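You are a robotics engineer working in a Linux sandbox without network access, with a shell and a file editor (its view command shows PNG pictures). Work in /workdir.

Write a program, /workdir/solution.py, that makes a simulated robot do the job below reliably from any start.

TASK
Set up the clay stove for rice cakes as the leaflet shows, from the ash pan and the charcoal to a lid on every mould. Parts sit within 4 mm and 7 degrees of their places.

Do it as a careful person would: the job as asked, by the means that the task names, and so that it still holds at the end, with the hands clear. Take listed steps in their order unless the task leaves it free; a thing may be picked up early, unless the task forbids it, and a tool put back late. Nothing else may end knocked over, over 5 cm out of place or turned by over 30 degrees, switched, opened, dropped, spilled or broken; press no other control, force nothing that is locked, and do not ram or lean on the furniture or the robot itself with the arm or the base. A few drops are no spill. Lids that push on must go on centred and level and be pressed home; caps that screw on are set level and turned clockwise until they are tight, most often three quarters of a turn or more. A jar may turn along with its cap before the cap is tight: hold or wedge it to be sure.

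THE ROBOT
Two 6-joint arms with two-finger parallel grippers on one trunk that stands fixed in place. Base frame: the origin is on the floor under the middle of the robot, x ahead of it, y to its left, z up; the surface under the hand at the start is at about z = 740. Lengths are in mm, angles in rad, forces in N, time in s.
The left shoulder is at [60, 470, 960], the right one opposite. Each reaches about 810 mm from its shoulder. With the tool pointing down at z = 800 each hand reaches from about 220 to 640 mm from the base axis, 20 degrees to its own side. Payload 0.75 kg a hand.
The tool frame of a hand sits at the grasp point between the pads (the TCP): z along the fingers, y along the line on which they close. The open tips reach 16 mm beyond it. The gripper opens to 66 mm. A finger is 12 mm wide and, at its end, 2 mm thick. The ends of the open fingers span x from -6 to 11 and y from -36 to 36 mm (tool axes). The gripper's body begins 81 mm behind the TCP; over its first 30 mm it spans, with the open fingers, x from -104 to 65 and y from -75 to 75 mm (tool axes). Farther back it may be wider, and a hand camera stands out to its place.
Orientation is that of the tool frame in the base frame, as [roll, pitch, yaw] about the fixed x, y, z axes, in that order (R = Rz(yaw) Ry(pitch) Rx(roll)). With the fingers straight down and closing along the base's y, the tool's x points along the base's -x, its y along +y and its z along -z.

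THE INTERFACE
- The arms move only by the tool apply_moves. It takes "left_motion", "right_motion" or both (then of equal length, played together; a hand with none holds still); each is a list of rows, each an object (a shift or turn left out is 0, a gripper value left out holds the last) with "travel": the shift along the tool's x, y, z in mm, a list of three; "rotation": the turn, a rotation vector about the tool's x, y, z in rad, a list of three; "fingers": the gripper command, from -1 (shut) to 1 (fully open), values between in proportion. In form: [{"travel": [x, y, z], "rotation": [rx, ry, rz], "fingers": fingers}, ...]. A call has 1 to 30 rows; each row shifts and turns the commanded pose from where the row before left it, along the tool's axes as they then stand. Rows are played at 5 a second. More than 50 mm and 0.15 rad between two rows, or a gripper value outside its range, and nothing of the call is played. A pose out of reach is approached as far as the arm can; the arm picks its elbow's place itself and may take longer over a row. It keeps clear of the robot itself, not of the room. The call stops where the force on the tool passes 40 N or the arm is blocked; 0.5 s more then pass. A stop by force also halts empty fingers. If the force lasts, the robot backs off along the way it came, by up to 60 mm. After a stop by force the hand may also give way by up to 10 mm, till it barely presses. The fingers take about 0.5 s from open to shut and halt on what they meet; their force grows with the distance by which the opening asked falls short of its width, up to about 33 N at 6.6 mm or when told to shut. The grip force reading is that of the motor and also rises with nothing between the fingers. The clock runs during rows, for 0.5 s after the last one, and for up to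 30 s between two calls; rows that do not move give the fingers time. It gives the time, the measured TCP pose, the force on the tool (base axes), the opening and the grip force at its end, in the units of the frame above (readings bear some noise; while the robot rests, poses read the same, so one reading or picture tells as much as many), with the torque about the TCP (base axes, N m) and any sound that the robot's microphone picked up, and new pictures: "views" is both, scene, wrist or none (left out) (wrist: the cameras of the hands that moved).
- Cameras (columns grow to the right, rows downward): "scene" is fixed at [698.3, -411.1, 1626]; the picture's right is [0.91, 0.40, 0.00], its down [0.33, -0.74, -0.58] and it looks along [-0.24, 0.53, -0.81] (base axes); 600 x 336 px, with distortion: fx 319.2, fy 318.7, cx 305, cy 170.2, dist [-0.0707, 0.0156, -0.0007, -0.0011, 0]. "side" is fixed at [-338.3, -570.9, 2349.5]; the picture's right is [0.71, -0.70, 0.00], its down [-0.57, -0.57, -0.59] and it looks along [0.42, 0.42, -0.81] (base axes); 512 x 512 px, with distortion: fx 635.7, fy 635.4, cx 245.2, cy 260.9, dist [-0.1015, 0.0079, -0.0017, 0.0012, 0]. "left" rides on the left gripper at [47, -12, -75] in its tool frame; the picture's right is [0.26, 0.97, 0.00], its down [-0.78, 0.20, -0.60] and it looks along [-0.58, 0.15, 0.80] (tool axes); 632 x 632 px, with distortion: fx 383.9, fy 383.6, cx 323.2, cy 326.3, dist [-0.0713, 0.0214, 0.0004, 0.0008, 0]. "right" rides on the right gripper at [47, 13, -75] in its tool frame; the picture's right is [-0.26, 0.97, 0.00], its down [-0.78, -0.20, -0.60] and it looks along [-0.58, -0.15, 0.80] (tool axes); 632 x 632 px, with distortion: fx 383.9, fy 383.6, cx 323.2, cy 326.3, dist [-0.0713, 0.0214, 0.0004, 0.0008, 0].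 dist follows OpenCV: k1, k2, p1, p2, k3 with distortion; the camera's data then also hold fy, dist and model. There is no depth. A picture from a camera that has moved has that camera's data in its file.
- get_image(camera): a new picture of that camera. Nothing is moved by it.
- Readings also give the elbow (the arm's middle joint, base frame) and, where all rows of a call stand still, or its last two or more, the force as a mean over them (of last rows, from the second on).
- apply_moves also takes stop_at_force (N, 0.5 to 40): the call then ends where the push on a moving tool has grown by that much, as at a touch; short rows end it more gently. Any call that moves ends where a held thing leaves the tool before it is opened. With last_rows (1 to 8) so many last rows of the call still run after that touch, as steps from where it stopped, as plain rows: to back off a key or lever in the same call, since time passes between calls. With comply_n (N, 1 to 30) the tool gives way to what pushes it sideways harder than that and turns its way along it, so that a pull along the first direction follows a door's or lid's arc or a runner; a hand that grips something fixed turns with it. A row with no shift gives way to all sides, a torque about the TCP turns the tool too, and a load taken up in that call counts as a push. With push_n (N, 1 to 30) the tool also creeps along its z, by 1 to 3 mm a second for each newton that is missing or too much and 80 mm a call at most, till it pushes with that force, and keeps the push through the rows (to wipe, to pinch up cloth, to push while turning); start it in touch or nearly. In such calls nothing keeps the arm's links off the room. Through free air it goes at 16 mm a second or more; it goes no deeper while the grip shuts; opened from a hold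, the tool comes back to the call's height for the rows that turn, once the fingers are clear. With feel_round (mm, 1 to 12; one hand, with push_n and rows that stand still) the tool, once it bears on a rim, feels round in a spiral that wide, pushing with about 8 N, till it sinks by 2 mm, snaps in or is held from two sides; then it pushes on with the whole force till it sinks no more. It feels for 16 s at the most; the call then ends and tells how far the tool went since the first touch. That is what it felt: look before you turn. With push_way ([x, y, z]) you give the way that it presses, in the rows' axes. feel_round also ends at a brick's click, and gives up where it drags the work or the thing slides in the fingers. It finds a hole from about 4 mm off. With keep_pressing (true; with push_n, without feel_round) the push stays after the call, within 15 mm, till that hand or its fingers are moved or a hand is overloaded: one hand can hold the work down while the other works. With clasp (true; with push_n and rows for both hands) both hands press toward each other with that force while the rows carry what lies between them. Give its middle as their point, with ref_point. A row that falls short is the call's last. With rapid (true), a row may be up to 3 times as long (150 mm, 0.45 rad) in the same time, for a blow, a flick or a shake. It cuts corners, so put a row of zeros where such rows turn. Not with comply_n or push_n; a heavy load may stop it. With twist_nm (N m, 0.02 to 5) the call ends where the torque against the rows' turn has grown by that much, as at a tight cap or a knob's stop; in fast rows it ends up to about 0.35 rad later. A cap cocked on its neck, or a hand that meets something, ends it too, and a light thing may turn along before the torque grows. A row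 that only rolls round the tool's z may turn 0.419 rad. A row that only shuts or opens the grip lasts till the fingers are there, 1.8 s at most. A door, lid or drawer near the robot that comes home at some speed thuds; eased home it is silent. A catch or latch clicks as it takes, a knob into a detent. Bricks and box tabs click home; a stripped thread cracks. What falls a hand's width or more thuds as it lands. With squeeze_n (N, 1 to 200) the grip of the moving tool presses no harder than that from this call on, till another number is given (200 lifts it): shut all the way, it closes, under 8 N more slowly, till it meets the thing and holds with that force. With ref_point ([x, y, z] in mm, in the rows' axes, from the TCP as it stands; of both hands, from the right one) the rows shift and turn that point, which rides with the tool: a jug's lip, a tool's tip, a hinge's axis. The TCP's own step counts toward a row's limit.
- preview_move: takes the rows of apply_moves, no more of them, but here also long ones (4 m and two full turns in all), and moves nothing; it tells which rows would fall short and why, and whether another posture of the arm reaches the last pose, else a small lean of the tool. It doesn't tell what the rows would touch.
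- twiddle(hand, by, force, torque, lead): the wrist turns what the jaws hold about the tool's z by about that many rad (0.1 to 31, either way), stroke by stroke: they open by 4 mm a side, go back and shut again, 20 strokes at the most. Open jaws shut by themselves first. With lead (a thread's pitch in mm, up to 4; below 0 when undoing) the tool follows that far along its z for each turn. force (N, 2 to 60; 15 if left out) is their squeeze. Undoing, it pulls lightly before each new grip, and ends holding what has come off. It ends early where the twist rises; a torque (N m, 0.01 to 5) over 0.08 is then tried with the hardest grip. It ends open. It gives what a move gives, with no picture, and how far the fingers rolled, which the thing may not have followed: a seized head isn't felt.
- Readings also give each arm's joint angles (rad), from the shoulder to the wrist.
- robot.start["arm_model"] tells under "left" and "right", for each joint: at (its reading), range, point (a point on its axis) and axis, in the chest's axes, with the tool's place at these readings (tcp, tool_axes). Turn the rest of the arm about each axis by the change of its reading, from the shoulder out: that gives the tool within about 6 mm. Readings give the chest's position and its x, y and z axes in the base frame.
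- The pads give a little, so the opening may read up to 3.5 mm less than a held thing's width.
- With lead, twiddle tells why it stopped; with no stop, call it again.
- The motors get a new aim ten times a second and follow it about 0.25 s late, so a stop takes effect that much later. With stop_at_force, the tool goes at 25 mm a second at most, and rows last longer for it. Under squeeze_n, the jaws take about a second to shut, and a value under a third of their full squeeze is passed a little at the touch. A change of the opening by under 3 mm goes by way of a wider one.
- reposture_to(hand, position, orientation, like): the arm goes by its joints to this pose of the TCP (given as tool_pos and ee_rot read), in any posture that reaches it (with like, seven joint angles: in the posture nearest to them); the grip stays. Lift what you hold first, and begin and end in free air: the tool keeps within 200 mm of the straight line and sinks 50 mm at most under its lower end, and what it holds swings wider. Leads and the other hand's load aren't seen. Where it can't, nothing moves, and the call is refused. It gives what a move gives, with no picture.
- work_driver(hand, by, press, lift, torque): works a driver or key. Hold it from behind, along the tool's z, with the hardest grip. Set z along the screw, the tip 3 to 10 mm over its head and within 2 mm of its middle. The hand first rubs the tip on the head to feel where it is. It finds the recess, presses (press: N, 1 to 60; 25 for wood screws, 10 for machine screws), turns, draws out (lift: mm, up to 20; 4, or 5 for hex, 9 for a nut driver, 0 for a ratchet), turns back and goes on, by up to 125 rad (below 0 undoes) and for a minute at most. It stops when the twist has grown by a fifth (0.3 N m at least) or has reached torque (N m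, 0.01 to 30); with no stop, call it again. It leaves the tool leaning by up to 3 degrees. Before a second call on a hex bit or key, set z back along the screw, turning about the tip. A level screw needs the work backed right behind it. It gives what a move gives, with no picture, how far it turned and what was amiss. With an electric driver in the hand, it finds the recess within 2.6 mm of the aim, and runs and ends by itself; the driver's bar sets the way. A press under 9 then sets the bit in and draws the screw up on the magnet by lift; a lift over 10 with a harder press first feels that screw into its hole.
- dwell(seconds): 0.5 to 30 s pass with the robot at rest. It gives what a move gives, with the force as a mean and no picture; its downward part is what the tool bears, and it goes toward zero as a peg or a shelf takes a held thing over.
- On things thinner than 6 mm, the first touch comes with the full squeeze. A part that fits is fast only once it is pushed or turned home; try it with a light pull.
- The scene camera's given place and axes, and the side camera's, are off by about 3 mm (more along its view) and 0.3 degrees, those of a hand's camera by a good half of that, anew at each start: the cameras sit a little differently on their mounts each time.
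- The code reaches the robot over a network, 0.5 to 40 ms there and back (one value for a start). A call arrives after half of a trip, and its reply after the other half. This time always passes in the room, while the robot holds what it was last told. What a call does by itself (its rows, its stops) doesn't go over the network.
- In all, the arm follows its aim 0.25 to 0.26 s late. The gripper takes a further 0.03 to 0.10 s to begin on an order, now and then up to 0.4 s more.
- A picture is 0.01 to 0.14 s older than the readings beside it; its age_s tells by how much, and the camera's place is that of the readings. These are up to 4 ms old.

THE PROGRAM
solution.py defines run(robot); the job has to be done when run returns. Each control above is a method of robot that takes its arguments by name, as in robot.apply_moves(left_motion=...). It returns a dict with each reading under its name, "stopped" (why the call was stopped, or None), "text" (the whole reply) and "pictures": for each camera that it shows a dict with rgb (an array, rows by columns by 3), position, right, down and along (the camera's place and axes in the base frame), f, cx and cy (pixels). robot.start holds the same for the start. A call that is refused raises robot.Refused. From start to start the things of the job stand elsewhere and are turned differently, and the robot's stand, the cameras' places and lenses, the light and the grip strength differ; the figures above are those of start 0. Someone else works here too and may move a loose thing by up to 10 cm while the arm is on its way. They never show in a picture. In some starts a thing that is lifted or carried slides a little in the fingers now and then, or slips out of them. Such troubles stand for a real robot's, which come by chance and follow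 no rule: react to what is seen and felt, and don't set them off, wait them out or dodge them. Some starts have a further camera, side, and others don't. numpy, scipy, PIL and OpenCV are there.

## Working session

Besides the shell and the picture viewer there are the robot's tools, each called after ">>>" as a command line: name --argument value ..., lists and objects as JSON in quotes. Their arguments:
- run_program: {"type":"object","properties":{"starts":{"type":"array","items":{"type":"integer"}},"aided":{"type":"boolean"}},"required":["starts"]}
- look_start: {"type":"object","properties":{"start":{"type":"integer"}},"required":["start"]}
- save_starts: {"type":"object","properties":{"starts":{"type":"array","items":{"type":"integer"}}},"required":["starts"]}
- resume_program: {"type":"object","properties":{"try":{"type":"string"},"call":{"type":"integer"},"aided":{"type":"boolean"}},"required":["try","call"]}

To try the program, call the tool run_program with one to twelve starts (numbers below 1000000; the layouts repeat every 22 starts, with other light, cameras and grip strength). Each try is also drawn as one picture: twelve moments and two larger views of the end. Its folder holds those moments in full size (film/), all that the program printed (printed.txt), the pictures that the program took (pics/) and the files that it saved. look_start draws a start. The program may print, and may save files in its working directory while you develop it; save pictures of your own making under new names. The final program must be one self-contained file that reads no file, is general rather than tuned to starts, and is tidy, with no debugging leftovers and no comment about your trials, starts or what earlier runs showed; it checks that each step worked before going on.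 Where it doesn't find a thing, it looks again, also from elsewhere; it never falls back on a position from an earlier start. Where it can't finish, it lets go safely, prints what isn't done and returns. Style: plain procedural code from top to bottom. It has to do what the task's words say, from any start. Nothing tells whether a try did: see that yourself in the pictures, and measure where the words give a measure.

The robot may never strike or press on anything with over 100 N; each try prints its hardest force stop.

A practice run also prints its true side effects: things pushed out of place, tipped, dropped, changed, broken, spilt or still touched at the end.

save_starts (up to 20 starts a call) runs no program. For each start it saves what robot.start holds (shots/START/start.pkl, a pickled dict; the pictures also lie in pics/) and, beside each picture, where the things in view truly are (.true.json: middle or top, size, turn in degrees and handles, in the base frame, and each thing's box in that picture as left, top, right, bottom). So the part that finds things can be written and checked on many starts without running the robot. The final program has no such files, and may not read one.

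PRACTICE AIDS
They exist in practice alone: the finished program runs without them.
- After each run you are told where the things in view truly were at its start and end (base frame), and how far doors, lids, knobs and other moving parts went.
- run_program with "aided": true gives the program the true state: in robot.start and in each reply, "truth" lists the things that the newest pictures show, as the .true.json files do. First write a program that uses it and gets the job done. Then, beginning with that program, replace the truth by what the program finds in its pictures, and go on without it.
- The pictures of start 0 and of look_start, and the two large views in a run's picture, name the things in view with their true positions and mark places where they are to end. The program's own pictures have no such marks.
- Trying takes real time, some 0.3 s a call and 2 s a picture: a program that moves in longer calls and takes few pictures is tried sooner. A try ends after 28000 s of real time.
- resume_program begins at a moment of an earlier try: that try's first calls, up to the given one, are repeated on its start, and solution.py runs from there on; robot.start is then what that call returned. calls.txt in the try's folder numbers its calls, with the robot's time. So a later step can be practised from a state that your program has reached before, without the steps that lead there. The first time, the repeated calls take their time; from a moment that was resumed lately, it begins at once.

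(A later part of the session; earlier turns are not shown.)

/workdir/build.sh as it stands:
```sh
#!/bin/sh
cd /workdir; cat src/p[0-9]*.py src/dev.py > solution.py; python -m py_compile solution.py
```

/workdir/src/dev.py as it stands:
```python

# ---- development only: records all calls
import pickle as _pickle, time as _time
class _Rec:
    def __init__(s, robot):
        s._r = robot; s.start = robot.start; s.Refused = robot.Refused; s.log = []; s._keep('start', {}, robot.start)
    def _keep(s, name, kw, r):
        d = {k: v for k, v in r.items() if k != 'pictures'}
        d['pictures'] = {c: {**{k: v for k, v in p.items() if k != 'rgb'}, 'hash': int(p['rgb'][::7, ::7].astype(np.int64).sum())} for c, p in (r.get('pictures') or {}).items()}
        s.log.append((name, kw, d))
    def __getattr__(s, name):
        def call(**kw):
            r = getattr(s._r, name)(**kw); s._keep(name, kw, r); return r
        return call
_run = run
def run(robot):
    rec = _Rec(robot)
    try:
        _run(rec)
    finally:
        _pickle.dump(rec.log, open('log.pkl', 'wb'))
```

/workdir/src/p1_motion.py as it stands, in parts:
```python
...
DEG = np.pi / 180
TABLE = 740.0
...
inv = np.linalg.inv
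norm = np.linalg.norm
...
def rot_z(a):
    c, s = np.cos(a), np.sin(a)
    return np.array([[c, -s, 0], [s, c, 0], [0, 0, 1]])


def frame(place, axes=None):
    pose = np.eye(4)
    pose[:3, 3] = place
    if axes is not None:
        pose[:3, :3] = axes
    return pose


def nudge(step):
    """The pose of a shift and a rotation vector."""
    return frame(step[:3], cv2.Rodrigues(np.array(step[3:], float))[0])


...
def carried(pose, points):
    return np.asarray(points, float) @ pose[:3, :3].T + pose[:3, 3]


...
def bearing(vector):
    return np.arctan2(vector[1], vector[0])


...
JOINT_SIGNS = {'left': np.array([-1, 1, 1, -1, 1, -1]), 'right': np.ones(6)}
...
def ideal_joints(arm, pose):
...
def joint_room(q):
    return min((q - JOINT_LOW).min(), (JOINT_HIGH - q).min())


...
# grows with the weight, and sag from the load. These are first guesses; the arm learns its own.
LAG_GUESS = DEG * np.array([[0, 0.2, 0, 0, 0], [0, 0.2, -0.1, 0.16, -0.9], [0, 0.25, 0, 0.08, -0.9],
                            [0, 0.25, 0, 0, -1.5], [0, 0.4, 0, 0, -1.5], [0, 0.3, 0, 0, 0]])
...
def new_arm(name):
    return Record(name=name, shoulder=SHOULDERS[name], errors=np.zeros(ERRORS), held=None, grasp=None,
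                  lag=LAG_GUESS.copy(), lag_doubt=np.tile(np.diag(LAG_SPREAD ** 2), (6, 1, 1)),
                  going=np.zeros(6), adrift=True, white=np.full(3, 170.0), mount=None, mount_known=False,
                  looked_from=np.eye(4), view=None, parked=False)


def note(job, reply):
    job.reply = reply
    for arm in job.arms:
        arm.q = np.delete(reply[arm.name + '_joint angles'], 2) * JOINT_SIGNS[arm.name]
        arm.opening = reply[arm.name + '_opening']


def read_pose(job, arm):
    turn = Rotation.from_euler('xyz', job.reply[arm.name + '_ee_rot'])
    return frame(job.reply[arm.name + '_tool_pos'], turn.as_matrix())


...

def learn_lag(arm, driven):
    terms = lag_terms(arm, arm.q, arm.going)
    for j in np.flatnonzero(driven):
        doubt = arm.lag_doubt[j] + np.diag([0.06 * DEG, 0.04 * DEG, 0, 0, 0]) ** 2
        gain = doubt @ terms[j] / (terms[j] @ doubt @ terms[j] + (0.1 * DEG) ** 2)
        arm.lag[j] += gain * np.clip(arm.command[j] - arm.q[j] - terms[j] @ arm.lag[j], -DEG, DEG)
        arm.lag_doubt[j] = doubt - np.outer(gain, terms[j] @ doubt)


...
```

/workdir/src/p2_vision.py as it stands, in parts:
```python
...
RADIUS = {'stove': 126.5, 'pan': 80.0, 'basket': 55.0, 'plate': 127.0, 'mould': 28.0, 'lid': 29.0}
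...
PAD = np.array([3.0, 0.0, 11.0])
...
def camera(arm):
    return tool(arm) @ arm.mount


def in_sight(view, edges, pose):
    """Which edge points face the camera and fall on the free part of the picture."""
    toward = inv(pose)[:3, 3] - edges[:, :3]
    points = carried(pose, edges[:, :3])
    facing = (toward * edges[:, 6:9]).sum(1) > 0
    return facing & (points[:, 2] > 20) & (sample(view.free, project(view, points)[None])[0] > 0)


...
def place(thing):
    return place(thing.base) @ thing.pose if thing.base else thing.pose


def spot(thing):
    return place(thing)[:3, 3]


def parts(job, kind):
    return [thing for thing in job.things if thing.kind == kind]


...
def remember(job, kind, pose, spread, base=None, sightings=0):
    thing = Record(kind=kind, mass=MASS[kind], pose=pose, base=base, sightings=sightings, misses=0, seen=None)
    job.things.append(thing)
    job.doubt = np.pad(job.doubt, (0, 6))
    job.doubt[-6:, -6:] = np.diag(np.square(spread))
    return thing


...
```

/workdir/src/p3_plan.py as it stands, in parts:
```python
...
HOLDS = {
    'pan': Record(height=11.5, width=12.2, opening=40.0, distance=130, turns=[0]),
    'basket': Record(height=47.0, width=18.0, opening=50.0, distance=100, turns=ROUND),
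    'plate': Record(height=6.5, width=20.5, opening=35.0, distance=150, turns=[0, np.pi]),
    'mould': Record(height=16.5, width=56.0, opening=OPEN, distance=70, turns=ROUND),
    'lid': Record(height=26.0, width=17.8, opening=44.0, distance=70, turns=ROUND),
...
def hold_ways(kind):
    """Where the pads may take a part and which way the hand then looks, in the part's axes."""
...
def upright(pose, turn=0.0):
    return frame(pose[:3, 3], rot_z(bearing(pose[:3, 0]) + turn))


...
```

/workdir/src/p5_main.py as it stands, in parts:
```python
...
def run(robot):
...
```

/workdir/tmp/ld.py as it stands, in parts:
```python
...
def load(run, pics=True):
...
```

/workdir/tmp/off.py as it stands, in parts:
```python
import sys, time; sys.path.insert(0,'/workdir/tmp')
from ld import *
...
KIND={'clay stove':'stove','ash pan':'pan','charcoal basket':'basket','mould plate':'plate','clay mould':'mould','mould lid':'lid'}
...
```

```bash
cd /workdir; cat > tmp/fake.py <<'E'
# kinematic dry run with true state instead of pictures
import sys; sys.path.insert(0,'/workdir/tmp')
from off import *
import off, traceback
G=off.__dict__
def truth_of(s):
    T={}
    for f in glob.glob(f'/workdir/shots/{s}/pics/*.true.json')+glob.glob(f'/workdir/shots/{s}/*.true.json'):
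        d=json.load(open(f)); d=d if isinstance(d,list) else d.get('things',d)
        for t in d: T[(t['name'],tuple(t['centre']))]=t
    W=[Record(kind=KIND[t['name']],pose=frame([*t['centre'][:2],TABLE],rot_z(t['yaw']*DEG)),base=None,by=None) for t in T.values() if t['name'] in KIND]
    rng=np.random.default_rng(s)
    for k in ('mould','lid'):
        while sum(w.kind==k for w in W)<7:
            st=[w for w in W if w.kind=='stove'][0].pose[:3,3]; p=np.array([rng.uniform(250,450),st[1]-rng.uniform(100,500),TABLE])
            if all(norm(w.pose[:3,3]-p)>RADIUS[w.kind]+50 for w in W): W.append(Record(kind=k,pose=frame(p),base=None,by=None))
    return W
class Fake:
    class Refused(Exception): pass
    def __init__(s,n):
        s.start=pickle.load(open(f'/workdir/shots/{n}/start.pkl','rb')); s.W=truth_of(n); s.arms={k:new_arm(k) for k in('left','right')}; job=Record(arms=list(s.arms.values())); note(job,s.start)
        s.T={k:read_pose(job,a) for k,a in s.arms.items()}; s.open={k:66. for k in s.T}; s.clock=0; s.calls=0; s.pics=0; s.trail=[]; s.cpu=time.process_time()
    def reply(s):
        r=dict(stopped=None,text='',clock=s.clock,pictures={}); s.calls+=1
        for k,a in s.arms.items():
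            q=ideal_joints(a,s.T[k]); r[k+'_joint angles']=np.insert(q*JOINT_SIGNS[k],2,0); r[k+'_opening']=s.open[k]; r[k+'_tool_pos']=s.T[k][:3,3]; r[k+'_ee_rot']=Rotation.from_matrix(s.T[k][:3,:3]).as_euler('xyz'); r[k+'_force']=np.zeros(3)
        return r
    def reposture_to(s,hand,position,orientation,like): s.T[hand]=frame(position,Rotation.from_euler('xyz',orientation).as_matrix()); s.clock+=.8; return s.reply()
    def apply_moves(s,views='none',**kw):
        s.clock+=.5; s.pics+=views=='wrist'
        for k,a in s.arms.items():
            for w in kw.get(k+'_motion',[]):
                s.T[k]=s.T[k]@nudge(np.r_[w.get('travel',[0,0,0]),w.get('rotation',[0,0,0])]); s.clock+=.2; s.trail.append((k,s.T[k]))
                q=ideal_joints(a,s.T[k])
                if joint_room(q)<-.07: print('   !! joint limit',k,np.round(q,2),np.round(s.T[k][:3,3]))
                for t in s.W:
                    if t.by==k: t.pose=s.T[k]@t.grasp
                if 'fingers' in w:
                    s.open[k]=33*(w['fingers']+1); s.clock+=.4*(len(w)==1); pad=carried(s.T[k],PAD)
                    for t in s.W:
                        if t.by==k:
                            t.by=None
                            if t.kind=='stove': t.pose=frame([*t.pose[:2,3],TABLE],upright(t.pose)[:3,:3])
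                        elif s.open[k]<1:
                            p=carried(inv(t.pose),pad)
                            if (abs(norm(p[:2])-120)<4 and abs(p[2]-118)<4) if t.kind=='stove' else min(norm(p-h[0]) for h in hold_ways(t.kind))<5:
                                t.by=k; t.grasp=inv(s.T[k])@t.pose; s.open[k]=13 if t.kind=='stove' else HOLDS[t.kind].width
        return s.reply()
def fake_look(job,arm,seek=False):
    view=arm.view=Record(arm=arm); W=job.robot.W; C=inv(camera(arm))
    for w in W:
        if w.by: continue
        p=carried(C,w.pose[:3,3]+[0,0,100*(w.kind=='stove')]); vis=p[2]>0 and norm(p)<560 and np.abs(p[:2]/p[2]).max()<.8+RADIUS[w.kind]/p[2]*.5
        if not vis: continue
        c=[t for t in parts(job,w.kind) if norm(spot(t)-w.pose[:3,3])<25]
        if not c and not seek: continue
        t=c[0] if c else remember(job,w.kind,w.pose,np.ones(6))
        t.pose=inv(place(t.base))@w.pose if t.base else w.pose.copy(); t.seen=view; t.sightings+=1; t.misses=0; t.found=Record(support=1,surprise=0)
    if arm.held: arm.held.seen=view; arm.held.found=Record(support=1); arm.grasp=[w for w in W if w.by==arm.name][0].grasp.copy()
    return view
real_view=take_view
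G['look']=fake_look; G['match']=lambda view,edges,pose:0.9*(pose[:3,1]@(inv(camera(view.arm))@[w for w in R.W if w.kind=='stove'][0].pose)[:3,1]>0); G['in_sight']=lambda v,e,p:np.ones(len(e),bool)
G['LAG_GUESS'][:]=0; G['learn_lag']=lambda *a:None
quiet='-v' not in sys.argv
if quiet: G['log']=lambda *w:print('  ',*w) if w[0] in SHOW else None
SHOW=('drag','trouble')
for n in [int(a) for a in sys.argv[1:] if a[0]!='-'] or range(22):
    R=Fake(n); st=[w for w in R.W if w.kind=='stove'][0]; p0=st.pose.copy()
    try: run(R)
    except Exception: print(''.join(traceback.format_exc().splitlines(True)[-5:]))
    print(n,'clock',int(R.clock),'calls',R.calls,'pics',R.pics,'cpu',int(time.process_time()-R.cpu),'stove moved',np.round((st.pose-p0)[:2,3]),'door',int(bearing(-st.pose[:3,1])/DEG),'in',sum(norm((w.pose-st.pose)[:2,3])<100 for w in R.W)-1,flush=True)
    pickle.dump(R.trail,open(f'/workdir/tmp/trail{n}.pkl','wb'))
E
sed -i 's/^exec(compile(src,.prog.,.exec.))/open("\/workdir\/tmp\/prog.py","w").write(src); exec(compile(src,"\/workdir\/tmp\/prog.py","exec"))/' tmp/off.py; python tmp/fake.py 0 -v
```

```text
door 0 0.9
drag -50.0 [-0.  -0.1  0. ] 13 [0. 0. 0.]
turned -50.0 shift [-14. -31.   0.] vs guess [0. 0. 0. 0. 0. 0.]
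taken pan left [-0.6  0.3 -0.1  0.   0.1 -0. ] 12.2 True
pan [-0.6  0.3 -0.1  0.   0.1 -0. ] [('stove', 1), ('lid', 1), ('lid', 1), ('pan', 1)]
in [-0.2 -0.4  0.1]
home [ 2.1 -2.1  1. ]
taken basket left [-0. -0.  0.  0. -0. 90.] 18.0 True
over basket [-0. -0.  0.  0. -0. 90.] [('stove', 1), ('mould', 1), ('lid', 1), ('lid', 1), ('mould', 1), ('mould', 1), ('mould', 1), ('lid', 1), ('mould', 1), ('lid', 1), ('pan', 1), ('basket', 1)]
down [ 0.  0. -1.]
result basket True [ -0.  -0.  -1.   0.   0. 120.]
taken plate left [ 0.1 -0.8 -0.4 -0.1 -0.   0. ] 20.5 True
over plate [ 0.1 -0.8 -0.4 -0.1 -0.   0. ] [('stove', 1), ('pan', 1), ('basket', 1), ('plate', 1)]
down [ 0.   0.1 -1. ]
result plate True [-0.1 -0.1 -1.  -0.   0.  -0. ]
taken mould left [ -0.3  -0.   -0.1  -0.    0.  -15. ] 56.0 True
over mould [ -0.3  -0.   -0.1  -0.    0.  -15. ] [('stove', 1), ('pan', 1), ('basket', 1), ('plate', 1), ('mould', 1)]
down [-0.  -0.1 -1. ]
result mould True [  0.1   0.   -1.   -0.   -0.1 120. ]
taken mould left [ -0.3   0.   -0.2  -0.    0.  -45. ] 56.0 True
over mould [ -0.3   0.   -0.2  -0.    0.  -45. ] [('stove', 1), ('lid', 1), ('pan', 1), ('basket', 1), ('plate', 1), ('mould', 1), ('mould', 1)]
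down [-0. -0. -1.]
result mould True [ 0.1  0.  -1.  -0.  -0.1 90. ]
taken mould left [ -0.3   0.   -0.2  -0.    0.  -30. ] 56.0 True
over mould [ -0.3   0.   -0.2  -0.    0.  -30. ] [('stove', 1), ('pan', 1), ('basket', 1), ('plate', 1), ('mould', 1), ('mould', 1)]
down [-0.  -0.1 -1. ]
result mould True [  0.1   0.   -1.   -0.   -0.1 105. ]
taken lid left [-0.5  0.  -0.4  0.   0.1 15. ] 17.8 True
over lid [-0.5  0.  -0.4  0.   0.1 15. ] [('stove', 1), ('lid', 1), ('pan', 1), ('basket', 1), ('plate', 1), ('mould', 1), ('mould', 1), ('mould', 1), ('lid', 1)]
down [ 0.  0. -1.]
result lid True [ 0.   0.1 -1.   0.  -0.  -0. ]
taken lid left [ -0.6  -0.   -0.2  -0.    0.1 -45. ] 17.8 True
over lid [ -0.6  -0.   -0.2  -0.    0.1 -45. ] [('stove', 1), ('lid', 1), ('pan', 1), ('basket', 1), ('plate', 1), ('mould', 1), ('mould', 1), ('mould', 1), ('lid', 1), ('lid', 1)]
down [-0.1 -0.2 -1. ]
result lid True [ 0.1 -0.2 -1.  -0.  -0.  15. ]
taken lid left [ 0.1  0.9  0.   0.1 -0.  45.1] 17.8 True
over lid [ 0.1  0.9  0.   0.1 -0.  45.1] [('stove', 1), ('lid', 1), ('mould', 1), ('mould', 1), ('lid', 1), ('lid', 1), ('plate', 1), ('mould', 1), ('mould', 1), ('lid', 1), ('lid', 1)]
down [ 0.1  0.1 -0.1]
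result lid True [ 0.1  0.2 -0.1  0.1 -0.1  0. ]
0 clock 221 calls 114 pics 45 cpu 5 stove moved [33.  6.] door 135 in 9
```

```bash
cd /workdir; python - <<'E'
s=open('tmp/fake.py').read()
s=s.replace("                                t.by=k; t.grasp","                                if t.kind in('mould','lid','basket'): t.pose=frame(t.pose[:3,3],rot_z(bearing(s.T[k][:3,1])-np.pi/2))\n                                t.by=k; t.grasp")
open('tmp/fake.py','w').write(s)
E
python tmp/fake.py 1 3 6 12 18 21; ./build.sh
```

```text
   drag 50.0 [0. 0. 0.] 13 [0. 0. 0.]
   drag 30.0 [-0.  0.  0.] 13 [0. 0. 0.]
   drag 35.0 [0. 0. 0.] 13 [0. 0. 0.]
   drag -15.0 [0. 0. 0.] 13 [0. 0. 0.]
   drag 15.0 [ 0. -0.  0.] 13 [0. 0. 0.]
              ~~~^^^^^^^^^^^^^^^^^^^^^^^^^^^^^^^^^^^^^^^^^^^^^^^^^^^^^^^^^^^^^^^^^
  File "/workdir/tmp/prog.py", line 1341, in put
    plan = easiest(plan for plan in plans if plan)[1]
           ~~~~~~~~~~~~~~~~~~~~~~~~~~~~~~~~~~~~~~~^^^
TypeError: 'NoneType' object is not subscriptable

1 clock 247 calls 120 pics 40 cpu 4 stove moved [10. -7.] door 116 in 5
   drag 50.0 [0. 0. 0.] 13 [0. 0. 0.]
   drag 50.0 [0. 0. 0.] 13 [0. 0. 0.]
   drag 40.0 [0. 0. 0.] 13 [0. 0. 0.]
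3 clock 246 calls 131 pics 49 cpu 7 stove moved [27. -4.] door 137 in 9
   drag 35.0 [-0. -0.  0.] 13 [0. 0. 0.]
6 clock 226 calls 114 pics 46 cpu 4 stove moved [23. -6.] door 123 in 9
   drag -50.0 [0.1 1.  0. ] 13 [0. 0. 0.]
   drag -50.0 [0. 0. 0.] 13 [0. 0. 0.]
   drag 50.0 [0. 0. 0.] 13 [0. 0. 0.]
   drag -50.0 [0. 0. 0.] 13 [0. 0. 0.]
   drag 50.0 [0. 0. 0.] 13 [0. 0. 0.]
   drag -50.0 [0. 0. 0.] 13 [0. 0. 0.]
   drag 50.0 [0. 0. 0.] 13 [0. 0. 0.]
   drag -50.0 [-0.  0.  0.] 13 [0. 0. 0.]
   drag 50.0 [0. 0. 0.] 13 [0. 0. 0.]
    put_pan(job)
    ~~~~~~~^^^^^
  File "/workdir/tmp/prog.py", line 1296, in put_pan
    raise Trouble('the stove could not be turned toward the arm')
off.Trouble: the stove could not be turned toward the arm

12 clock 175 calls 92 pics 24 cpu 4 stove moved [29. -2.] door 132 in 0
   drag -50.0 [-0.4 -1.   0. ] 13 [0. 0. 0.]
   drag 45.0 [-0.2 -0.3 -0. ] 13 [0. 0. 0.]
   drag -50.0 [ 0.  0. -0.] 13 [0. 0. 0.]
   drag 50.0 [ 0.3 -0.1  0. ] 13 [0. 0. 0.]
   drag -50.0 [0. 0. 0.] 13 [0. 0. 0.]
   drag 50.0 [ 0.3 -0.1  0. ] 13 [0. 0. 0.]
   drag -50.0 [ 0.  0. -0.] 13 [0. 0. 0.]
   drag 50.0 [ 0.3 -0.1  0. ] 13 [0. 0. 0.]
   drag -50.0 [-0.  0.  0.] 13 [0. 0. 0.]
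    put_pan(job)
    ~~~~~~~^^^^^
  File "/workdir/tmp/prog.py", line 1296, in put_pan
    raise Trouble('the stove could not be turned toward the arm')
off.Trouble: the stove could not be turned toward the arm

18 clock 187 calls 92 pics 24 cpu 3 stove moved [32. 18.] door 124 in 0
   drag -50.0 [-0. -0. -0.] 13 [0. 0. 0.]
   drag 0.0 [-0. -0. -0.] 13 [0. 0. 0.]
   drag 0.0 [0. 0. 0.] 13 [0. 0. 0.]
   drag 0.0 [0. 0. 0.] 13 [0. 0. 0.]
   drag 0.0 [0. 0. 0.] 13 [0. 0. 0.]
   drag 0.0 [ 0. -0.  0.] 13 [0. 0. 0.]
   drag 0.0 [0. 0. 0.] 13 [0. 0. 0.]
   drag 0.0 [0. 0. 0.] 13 [0. 0. 0.]
   drag 0.0 [0. 0. 0.] 13 [0. 0. 0.]
    put_pan(job)
    ~~~~~~~^^^^^
  File "/workdir/tmp/prog.py", line 1296, in put_pan
    raise Trouble('the stove could not be turned toward the arm')
off.Trouble: the stove could not be turned toward the arm

21 clock 147 calls 91 pics 23 cpu 4 stove moved [34.  3.] door 129 in 0
```

>>> run_program --starts '[0,3]' --aided true

```text
start 0: the program crashed; ended at 190 s after 93 calls; force stops 0; side effects: none; picture: runs/010_start0/film.png
truly, at the start (base frame, mm): clay stove middle [486.0, 277.0, 800.0], turned -85.0 degrees; ash pan middle [273.0, 493.0, 756.0], turned -6.0 degrees; charcoal basket middle [261.0, 692.0, 768.0], turned 138.0 degrees; mould plate middle [491.0, 609.0, 745.0], turned -77.0 degrees; clay mould middle [270.0, 266.0, 751.0], turned -61.0 degrees; mould lid middle [258.0, -22.0, 757.0], turned -52.0 degrees; clay mould middle [278.0, -109.0, 751.0], turned -95.0 degrees; mould lid middle [260.0, 166.0, 757.0], turned -103.0 degrees; clay mould middle [346.0, -4.0, 751.0], turned -86.0 degrees; mould lid middle [399.0, -139.0, 757.0], turned -101.0 degrees; clay mould middle [360.0, 84.0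, 751.0], turned -92.0 degrees; mould lid middle [313.0, -196.0, 757.0], turned -81.0 degrees; clay mould middle [479.0, -47.0, 751.0], turned -42.0 degrees; mould lid middle [514.0, 69.0, 757.0], turned -90.0 degrees; clay mould middle [635.0, -81.0, 751.0], turned -171.0 degrees; mould lid middle [529.0, -198.0, 757.0], turned 41.0 degrees
truly, at the end (base frame, mm): clay stove middle [561.0, 270.0, 800.0], turned -133.0 degrees; ash pan middle [273.0, 493.0, 756.0], turned -6.0 degrees; charcoal basket middle [261.0, 692.0, 768.0], turned 138.0 degrees; mould plate middle [491.0, 609.0, 745.0], turned -77.0 degrees; clay mould middle [270.0, 266.0, 751.0], turned -61.0 degrees; mould lid middle [258.0, -22.0, 757.0], turned -52.0 degrees; clay mould middle [278.0, -109.0, 751.0], turned -95.0 degrees; mould lid middle [260.0, 166.0, 757.0], turned -103.0 degrees; clay mould middle [346.0, -4.0, 751.0], turned -86.0 degrees; mould lid middle [399.0, -139.0, 757.0], turned -101.0 degrees; clay mould middle [360.0, 84.0, 751.0], turned -92.0 degrees; mould lid middle [313.0, -196.0, 757.0], turned -81.0 degrees; clay mould middle [479.0, -47.0, 751.0], turned -42.0 degrees; mould lid middle [514.0, 69.0, 757.0], turned -90.0 degrees; clay mould middle [635.0, -81.0, 751.0], turned -171.0 degrees; mould lid middle [529.0, -198.0, 757.0], turned 41.0 degrees
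door 3.141592653589793 0.560186223134471
stove not seen before pinch
drag -50.0 [-2.5  7.4 -1.2] 15.2 [-20.1, 4.5, 1.8]
turned -38.7 shift [-18. -51.   0.] vs guess [-12.6  10.9  -0.1   0.   -0.1   8.1]
stove not seen before pinch
drag 50.0 [4.9 9.3 0.1] 13.9 [16.0, 4.4, -2.9]
turned 34.9 shift [-23.  47.   0.] vs guess [ 10.5 -24.    0.    0.   -0.  -13.4]
stove not seen before pinch
drag -50.0 [-1.2  8.6  0. ] 15.2 [-21.2, 6.2, 1.6]
turned -38.5 shift [-20. -53.  -0.] vs guess [-12.6  12.8  -0.   -0.   -0.1   8. ]
stove not seen before pinch
drag 50.0 [3.5 7.9 0.3] 14.0 [16.5, 3.3, -5.6]
turned 45.6 shift [-22.  49.   0.] vs guess [  8.5 -22.5  -0.   -0.   -0.   -2.5]
stove not seen before pinch
drag -50.0 [-3.   5.7 -1.1] 13.8 [-21.6, 5.4, 1.9]
turned -47.0 shift [-23. -52.  -0.] vs guess [-15.1  16.1  -0.   -0.   -0.    0.4]
stove not seen before pinch
drag 50.0 [ 4.7 11.2 -0.1] 14.4 [16.4, 5.9, -0.3]
turned 35.0 shift [-23.  48.   0.] vs guess [ 12.2 -25.3   0.    0.   -0.  -13.1]
stove not seen before pinch
drag -50.0 [-2.5  0.6 -0.4] 13.7 [-20.5, 3.4, 0.6]
turned -36.2 shift [-30. -50.   0.] vs guess [-23.   10.3   0.    0.   -0.   11.8]
stove not seen before pinch
drag 50.0 [ 4.1 11.   0. ] 14.2 [15.5, 5.1, -1.8]
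turned 35.0 shift [-22.  48.  -0.] vs guess [ 12.6 -23.3   0.    0.   -0.  -13.4]
stove not seen before pinch
drag -50.0 [-1.4 10.8 -0.5] 15.8 [-20.2, 7.9, 0.0]
turned -38.2 shift [-19. -52.  -0.] vs guess [-12.2  15.4   0.   -0.   -0.    8.9]
Traceback (most recent call last):
  File "solution.py", line 1371, in run
    _run(rec)
    ~~~~^^^^^
  File "solution.py", line 1336, in run
    put_pan(job)
    ~~~~~~~^^^^^
  File "solution.py", line 1296, in put_pan
    raise Trouble('the stove could not be turned toward the arm')
<run_path>.Trouble: the stove could not be turned toward the arm

start 3: the program crashed; ended at 157 s after 76 calls; force stops 0; side effects: none; picture: runs/010_start3/film.png
truly, at the start (base frame, mm): clay stove middle [484.0, 375.0, 800.0], turned 87.0 degrees; ash pan middle [293.0, 634.0, 756.0], turned 8.0 degrees; charcoal basket middle [279.0, 886.0, 768.0], turned -154.0 degrees; mould plate middle [483.0, 667.0, 745.0], turned -88.0 degrees; clay mould middle [279.0, 281.0, 751.0], turned -164.0 degrees; mould lid middle [266.0, 45.0, 757.0], turned -121.0 degrees; clay mould middle [279.0, -92.0, 751.0], turned 87.0 degrees; mould lid middle [342.0, 188.0, 757.0], turned -67.0 degrees; clay mould middle [355.0, 68.0, 751.0], turned -91.0 degrees; mould lid middle [432.0, 74.0, 757.0], turned -86.0 degrees; clay mould middle [276.0, 396.0, 751.0], turned -70.0 degrees; mould lid middle [597.0, -141.0, 757.0], turned -56.0 degrees; clay mould middle [557.0, -19.0, 751.0], turned -85.0 degrees; mould lid middle [520.0, 175.0, 757.0], turned -87.0 degrees; clay mould middle [445.0, -17.0, 751.0], turned 158.0 degrees; mould lid middle [653.0, 91.0, 757.0], turned -141.0 degrees
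truly, at the end (base frame, mm): clay stove middle [562.0, 300.0, 800.0], turned -137.0 degrees; ash pan middle [432.0, 439.0, 756.0], turned -137.0 degrees; charcoal basket middle [279.0, 889.0, 768.0], turned -154.0 degrees; mould plate middle [483.0, 667.0, 745.0], turned -88.0 degrees; clay mould middle [279.0, 281.0, 751.0], turned -164.0 degrees; mould lid middle [266.0, 45.0, 757.0], turned -121.0 degrees; clay mould middle [279.0, -92.0, 751.0], turned 87.0 degrees; mould lid middle [342.0, 188.0, 757.0], turned -67.0 degrees; clay mould middle [355.0, 68.0, 751.0], turned -91.0 degrees; mould lid middle [432.0, 74.0, 757.0], turned -86.0 degrees; clay mould middle [276.0, 396.0, 751.0], turned -70.0 degrees; mould lid middle [597.0, -141.0, 757.0], turned -56.0 degrees; clay mould middle [557.0, -19.0, 751.0], turned -85.0 degrees; mould lid middle [520.0, 167.0, 757.0], turned -96.0 degrees; clay mould middle [445.0, -17.0, 751.0], turned 158.0 degrees; mould lid middle [653.0, 91.0, 757.0], turned -141.0 degrees
door 3.141592653589793 0.021089194047616527
stove not seen before pinch
drag 50.0 [-6.1 -6.3  0.6] 15.5 [-23.3, 6.4, 2.5]
turned 37.5 shift [-22.  47.   0.] vs guess [-11.2 -14.4  -0.    0.   -0.   -8.5]
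stove not seen before pinch
drag 50.0 [2.7 5.8 0.2] 13.9 [15.5, 3.2, -5.1]
turned 37.4 shift [-25.  50.   0.] vs guess [ 21.7   4.7  -0.    0.1  -0.  -10.6]
stove not seen before pinch
drag 50.0 [-6.7 -8.1 -0.4] 16.0 [-19.7, 3.7, 2.3]
turned 50.2 shift [-22.  53.  -0.] vs guess [-17.9  13.6  -0.   -0.   -0.1   3.2]
stove not seen before pinch
drag 20.0 [3.5 1.4 0.5] 12.9 [21.5, 1.6, -3.1]
turned -2.1 shift [-2. 22.  0.] vs guess [  5.3  -9.3  -0.    0.1  -0.  -21.5]
stove not seen before pinch
drag 20.0 [ 2.9 -0.3  0.1] 12.6 [15.1, -0.9, -6.0]
turned 13.4 shift [-4. 24. -0.] vs guess [  4.9 -10.6  -0.    0.1  -0.   -4.9]
taken pan left [-2.  -0.4  0.6 -0.6  0.6  1.2] 13.2 True
pan [-2.  -0.4  0.6 -0.6  0.6  1.2] []
in [-4.9  5.8 -1.6]
home [-2.9  4.8 -1.8]
taken basket left [ 2.3  0.4  3.3  0.3 -0.8 -0.2] 17.4 True
Traceback (most recent call last):
  File "solution.py", line 1371, in run
    _run(rec)
    ~~~~^^^^^
  File "solution.py", line 1347, in run
    put('basket', lambda: place(stove) @ frame([0, 0, 45]), 12, 1.0)
    ~~~^^^^^^^^^^^^^^^^^^^^^^^^^^^^^^^^^^^^^^^^^^^^^^^^^^^^^^^^^^^^^
  File "solution.py", line 1343, in put
    thing = set_down(job, plan, target, stove, entry, within)
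  File "solution.py", line 1162, in set_down
    look_from(job, arm, within_reach(arm, pose_at(entry + 25)))
    ~~~~~~~~~^^^^^^^^^^^^^^^^^^^^^^^^^^^^^^^^^^^^^^^^^^^^^^^^^^
  File "solution.py", line 1074, in look_from
    go(job, arm, pose, picture=True, opening=None if arm.held else OPEN)
    ~~^^^^^^^^^^^^^^^^^^^^^^^^^^^^^^^^^^^^^^^^^^^^^^^^^^^^^^^^^^^^^^^^^^
  File "solution.py", line 1070, in go
    move(job, arm, route(job, arm, goal), **options)
    ~~~~^^^^^^^^^^^^^^^^^^^^^^^^^^^^^^^^^^^^^^^^^^^^
  File "solution.py", line 1046, in move
    raise Trouble(f'the {arm.name} arm was stopped: {job.reply["stopped"] or "out of reach"}')
<run_path>.Trouble: the left arm was stopped: stopped in row 9 (left hand): the held thing left the tool; the commanded pose is now the measured one
```

```bash
cd /workdir && wc -l src/*.py && cat src/p1_motion.py
```

```text
   21 src/dev.py
  332 src/p1_motion.py
  521 src/p2_vision.py
  177 src/p3_plan.py
  288 src/p4_work.py
   34 src/p5_main.py
 1373 total
"""Sets up the clay stove: ash pan, charcoal basket, mould plate, seven moulds, seven lids.

Lengths are in mm and angles in rad. Poses are 4 x 4 matrices in the base frame.
The hand cameras find the parts and, while they do, calibrate the arms.
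"""
from types import SimpleNamespace as Record

import cv2
import numpy as np
from scipy.spatial.transform import Rotation

DEG = np.pi / 180
TABLE = 740.0
UP = np.array([0.0, 0.0, 1.0])
inv = np.linalg.inv
norm = np.linalg.norm


class Trouble(Exception):
    """A step that could not be done."""


# ---------------------------------------------------------------- poses

def rot_x(a):
    c, s = np.cos(a), np.sin(a)
    return np.array([[1, 0, 0], [0, c, -s], [0, s, c]])


def rot_y(a):
    c, s = np.cos(a), np.sin(a)
    return np.array([[c, 0, s], [0, 1, 0], [-s, 0, c]])


def rot_z(a):
    c, s = np.cos(a), np.sin(a)
    return np.array([[c, -s, 0], [s, c, 0], [0, 0, 1]])


def frame(place, axes=None):
    pose = np.eye(4)
    pose[:3, 3] = place
    if axes is not None:
        pose[:3, :3] = axes
    return pose


def nudge(step):
    """The pose of a shift and a rotation vector."""
    return frame(step[:3], cv2.Rodrigues(np.array(step[3:], float))[0])


def step_of(pose):
    return np.r_[pose[:3, 3], Rotation.from_matrix(pose[:3, :3]).as_rotvec()]


def adjoint(pose):
    """Turns a small step given in this pose's own axes into one in the axes that hold it."""
    axes = pose[:3, :3]
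    return np.block([[axes, np.cross(pose[:3, 3], axes.T).T], [np.zeros((3, 3)), axes]])


def carried(pose, points):
    return np.asarray(points, float) @ pose[:3, :3].T + pose[:3, 3]


def shifted(pose, by):
    return frame(by) @ pose


def spun(pose, point, angle):
    """The pose, turned about the vertical through a point."""
    return frame(point, rot_z(angle)) @ frame(-point) @ pose


def wrap(angle, period=2 * np.pi):
    return (angle + period / 2) % period - period / 2


def way(angle):
    return np.array([np.cos(angle), np.sin(angle), 0.0])


def bearing(vector):
    return np.arctan2(vector[1], vector[0])


def lean_of(pose):
    return np.arccos(np.clip(pose[2, 2], -1, 1))


def hand_axes(heading, tilt):
    """Fingers down, camera looking toward the heading, finger tips swung that way by the tilt."""
    return rot_z(heading) @ rot_y(-tilt) @ np.diag([-1.0, 1.0, -1.0])


# ---------------------------------------------------------------- arm model

SHOULDERS = {'left': np.array([60.0, 470.0, 960.0]), 'right': np.array([60.0, -470.0, 960.0])}
JOINT_SIGNS = {'left': np.array([-1, 1, 1, -1, 1, -1]), 'right': np.ones(6)}
JOINT_LOW = np.array([-2.9, -1.7, 0.45, -2.4, 0.22, -2.97])
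JOINT_HIGH = np.array([2.9, 1.19, 3.0, 2.4, 2.13, 2.97])
UPPER_ARM, CRANK, FOREARM, HAND = np.hypot(60, 300), np.arctan2(60, 300), 300.0, 199.7
TOOL_AXES = np.array([[0.0, 0, 1], [0, 1, 0], [-1, 0, 0]])
WRIST_REACH = 596.0

# Spread of an arm's unknown errors: joint zeros, joint scales, sag per N m, sag per N m of
# the load, shoulder place and lean, link lengths, tool place and lean, and a local rest.
ERROR_SPREAD = np.r_[np.array([1, 1, 1.2, 2.5, 2.5, 2.5]) * DEG, np.full(6, 0.004),
                     np.array([0.1, 0.15, 0.6, 0.6]) * DEG, np.array([0.15, 0.2, 0.8, 0.8]) * DEG,
                     [10, 10, 10, 0.3 * DEG, 0.3 * DEG], [3, 3], [2, 2, 2, 0.3 * DEG, 0.3 * DEG],
                     np.full(3, 0.6), np.full(3, 0.12 * DEG)]
ERRORS = len(ERROR_SPREAD)


def links(q, longer=(0.0, 0.0)):
    """Joint axes, elbow, wrist and tool pose, from the shoulder."""
    waist = rot_z(q[0])
    upper = waist @ rot_y(q[1] + CRANK)
    elbow = upper[:, 2] * (UPPER_ARM + longer[0])
    fore = waist @ rot_y(q[1] + q[2] - np.pi / 2)
    wrist = elbow + fore[:, 0] * (FOREARM + longer[1])
    hand = fore @ rot_x(q[3]) @ rot_y(q[4])
    axes = np.array([UP, waist[:, 1], waist[:, 1], fore[:, 0], hand[:, 1], hand[:, 0]])
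    return axes, elbow, wrist, frame(wrist + hand[:, 0] * HAND, hand @ rot_x(q[5]) @ TOOL_AXES)


def ideal_pose(arm, q):
    return shifted(links(q)[3], arm.shoulder)


def ideal_joints(arm, pose):
    wrist = pose[:3, 3] - pose[:3, 2] * HAND - arm.shoulder
    span = np.clip(norm(wrist), 50, UPPER_ARM + FOREARM - 0.1)
    waist = bearing(wrist)
    rise = np.arccos((UPPER_ARM ** 2 + span ** 2 - FOREARM ** 2) / (2 * UPPER_ARM * span))
    shoulder = np.arctan2(np.hypot(wrist[0], wrist[1]), wrist[2]) - rise - CRANK
    elbow = np.arccos((span ** 2 - UPPER_ARM ** 2 - FOREARM ** 2) / (2 * UPPER_ARM * FOREARM)) + CRANK
    m = (rot_z(waist) @ rot_y(shoulder + elbow - np.pi / 2)).T @ pose[:3, :3] @ TOOL_AXES.T
    return np.array([waist, shoulder, elbow, np.arctan2(m[1, 0], -m[2, 0]),
                     np.arccos(np.clip(m[0, 0], -1, 1)), np.arctan2(m[0, 1], m[0, 2])])


def torques(arm, q):
    """Joint torques (N m) from the arm's own weight and from its load."""
    axes, elbow, wrist, tool = links(q)
    pivots = np.array([np.zeros(3), np.zeros(3), elbow, wrist, wrist, wrist])

    def of(mass, place, joints):
        lever = (place - pivots) / 1000
        return 9.81 * mass * (axes[:, 1] * lever[:, 0] - axes[:, 0] * lever[:, 1]) * (np.arange(6) < joints)

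    own = of(0.8, 0.7 * elbow, 2) + of(0.7, 0.45 * elbow + 0.55 * wrist, 3) + of(0.75, carried(tool, [-8, 0, -110]), 6)
    load = of(arm.held.mass, carried(tool, arm.grasp[:3, 3]), 6) if arm.held else np.zeros(6)
    return own, load


def true_pose(arm, q, errors=None, weight=None):
    """Where the tool truly is at these joint readings, by the calibration so far."""
    e = arm.errors if errors is None else errors
    own, load = weight or torques(arm, q)
    bent = q + e[:6] + e[6:12] * (q - [0, 0.3, 1.7, 0, 1.2, 0])
    bent[1:5] += e[12:16] * (own - [0, 6, 2.7, 0, 0, 0])[1:5] + e[16:20] * load[1:5]
    base = nudge(np.r_[arm.shoulder + e[20:23], e[23:25], 0])
    return base @ links(bent, e[25:27])[3] @ nudge(np.r_[e[27:32], 0] + e[32:])


def joints_for(arm, pose, rounds=3):
    """Joint readings that put the tool truly at this pose."""
    aim = pose
    for _ in range(rounds):
        q = ideal_joints(arm, aim)
        aim = ideal_pose(arm, q) @ inv(true_pose(arm, q)) @ pose
    return ideal_joints(arm, aim)


def joint_room(q):
    return min((q - JOINT_LOW).min(), (JOINT_HIGH - q).min())


def within_reach(arm, pose):
    """The pose, drawn toward the shoulder as far as the arm's length demands."""
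    wrist = pose[:3, 3] - pose[:3, 2] * HAND - arm.shoulder
    beyond = norm(wrist[:2]) - np.sqrt(max((WRIST_REACH - 8) ** 2 - wrist[2] ** 2, 1e4))
    return shifted(pose, -max(beyond, 0) * way(bearing(wrist)))


def tool(arm):
    return true_pose(arm, arm.q)


# ---------------------------------------------------------------- moving

# A joint comes to rest short of its command by: a constant, friction, sag, friction that
# grows with the weight, and sag from the load. These are first guesses; the arm learns its own.
LAG_GUESS = DEG * np.array([[0, 0.2, 0, 0, 0], [0, 0.2, -0.1, 0.16, -0.9], [0, 0.25, 0, 0.08, -0.9],
                            [0, 0.25, 0, 0, -1.5], [0, 0.4, 0, 0, -1.5], [0, 0.3, 0, 0, 0]])
LAG_SPREAD = DEG * np.array([0.4, 0.15, 0.08, 0.04, 0.5])
STICKING = 0.12 * DEG


def new_arm(name):
    return Record(name=name, shoulder=SHOULDERS[name], errors=np.zeros(ERRORS), held=None, grasp=None,
                  lag=LAG_GUESS.copy(), lag_doubt=np.tile(np.diag(LAG_SPREAD ** 2), (6, 1, 1)),
                  going=np.zeros(6), adrift=True, white=np.full(3, 170.0), mount=None, mount_known=False,
                  looked_from=np.eye(4), view=None, parked=False)


def note(job, reply):
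    job.reply = reply
    for arm in job.arms:
        arm.q = np.delete(reply[arm.name + '_joint angles'], 2) * JOINT_SIGNS[arm.name]
        arm.opening = reply[arm.name + '_opening']


def read_pose(job, arm):
    turn = Rotation.from_euler('xyz', job.reply[arm.name + '_ee_rot'])
    return frame(job.reply[arm.name + '_tool_pos'], turn.as_matrix())


def lag_terms(arm, q, going):
    own, load = torques(arm, q)
    return np.c_[np.ones(6), going, own, going * np.abs(own), load]


def learn_lag(arm, driven):
    terms = lag_terms(arm, arm.q, arm.going)
    for j in np.flatnonzero(driven):
        doubt = arm.lag_doubt[j] + np.diag([0.06 * DEG, 0.04 * DEG, 0, 0, 0]) ** 2
        gain = doubt @ terms[j] / (terms[j] @ doubt @ terms[j] + (0.1 * DEG) ** 2)
        arm.lag[j] += gain * np.clip(arm.command[j] - arm.q[j] - terms[j] @ arm.lag[j], -DEG, DEG)
        arm.lag_doubt[j] = doubt - np.outer(gain, terms[j] @ doubt)


def anchor(job, arm):
    """Makes the arm's command known again by sending it to where it is. For free air only."""
    command = np.clip(arm.q, JOINT_LOW, JOINT_HIGH)
    command += (lag_terms(arm, command, np.zeros(6)) * arm.lag).sum(1)
    pose = ideal_pose(arm, command)
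    try:
        note(job, job.robot.reposture_to(hand=arm.name, position=pose[:3, 3].tolist(),
                                         orientation=Rotation.from_matrix(pose[:3, :3]).as_euler('xyz').tolist(),
                                         like=np.insert(command * JOINT_SIGNS[arm.name], 2, 0).tolist()))
    except job.robot.Refused:
        return
    arm.command, arm.adrift = command, False


def play(job, arm, commands, opening=None, picture=False):
    """Plays joint commands as rows. Returns False where the arm was stopped or fell short."""
    rows = []
    for command in commands:
        whole = step_of(inv(ideal_pose(arm, arm.command)) @ ideal_pose(arm, command))
        parts = int(max(norm(whole[:3]) / 47, norm(whole[3:]) / 0.142)) + 1
        poses = [ideal_pose(arm, q) for q in np.linspace(arm.command, command, parts + 1)]
        for step in (step_of(inv(a) @ b) for a, b in zip(poses, poses[1:])):
            rows.append({'travel': step[:3].tolist(), 'rotation': step[3:].tolist()})
        arm.command = command
    rows += [{}] * picture
    if opening is not None:
        rows[0]['fingers'] = opening / 33 - 1
    while rows:
        views = 'wrist' if picture and len(rows) <= 30 else 'none'
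        note(job, job.robot.apply_moves(**{arm.name + '_motion': rows[:30]}, views=views))
        rows = rows[30:]
        if job.reply['stopped'] or 'out of reach' in job.reply['text']:
            arm.command, arm.adrift = ideal_joints(arm, read_pose(job, arm)), True
            return False
    return True


def follow(job, arm, poses, touching=False, **options):
    """Leads the tool through true poses, commanding each joint beyond its friction."""
    expected, command, commands = arm.q.copy(), arm.command.copy(), []
    driven = np.zeros(6, bool)
    for pose in poses:
        q = joints_for(arm, pose)
        moves = np.abs(q - expected) > STICKING
        arm.going = np.where(moves, np.sign(q - expected), arm.going)
        expected = np.where(moves, q, expected)
        command = np.where(moves, q + (lag_terms(arm, q, arm.going) * arm.lag).sum(1), command)
        commands.append(command)
        driven |= moves
    arm.parked = False
    done = play(job, arm, commands, **options)
    if done and not touching and not arm.adrift:
        learn_lag(arm, driven)
    return done


def eased(count):
    """Shares of a way that start and end gently."""
    pace = np.minimum(1, 0.45 * np.minimum(np.arange(count) + 1, count - np.arange(count)))
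    return np.cumsum(pace) / pace.sum()


def line(start, end, pace=20.0):
    turn = step_of(inv(start) @ end)[3:]
    shift = end[:3, 3] - start[:3, 3]
    count = int(max(norm(shift) / pace, norm(turn) / 0.09) + 0.6) + 1
    return [shifted(start @ nudge(np.r_[0, 0, 0, turn * t]), shift * t) for t in eased(count)]


def swing(arm, start, end, pace=42.0):
    """A way round the shoulder on which height, tilt and wrist roll change evenly."""
    def numbers(pose):
        wrist = pose[:3, 3] - pose[:3, 2] * HAND - arm.shoulder
        own = rot_z(-bearing(wrist)) @ pose[:3, :3]
        lean = np.cross(-UP, own[:, 2])
        lean *= np.arccos(np.clip(-own[2, 2], -1, 1)) / max(norm(lean), 1e-9)
        upright = nudge(np.r_[0, 0, 0, -lean])[:3, :3] @ own
        return np.r_[bearing(wrist), norm(wrist[:2]), pose[2, 3], lean[:2], bearing(-upright[:, 0])]

    def pose_at(n):
        axes = rot_z(n[0]) @ nudge([0, 0, 0, n[3], n[4], 0])[:3, :3] @ hand_axes(n[5], 0)
        place = arm.shoulder + n[1] * way(n[0]) + axes[:, 2] * HAND
        return frame([place[0], place[1], n[2]], axes)

    a, b = numbers(start), numbers(end)
    gap = b - a
    length = norm([gap[0] * max(a[1], b[1]), gap[1], gap[2]]) + HAND * norm(gap[3:5])
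    count = int(max(length / pace, norm([gap[0] + gap[5], gap[3], gap[4]]) / 0.13) + 1.5) + 1
    return [pose_at(a + gap * t) for t in eased(count)]


def miss(arm, pose):
    return tool(arm)[:3, 3] - pose[:3, 3]


def grip(job, arm, opening):
    """Sets the fingers to an opening and gives them time."""
    note(job, job.robot.apply_moves(**{arm.name + '_motion': [{'fingers': opening / 33 - 1}]}))
```

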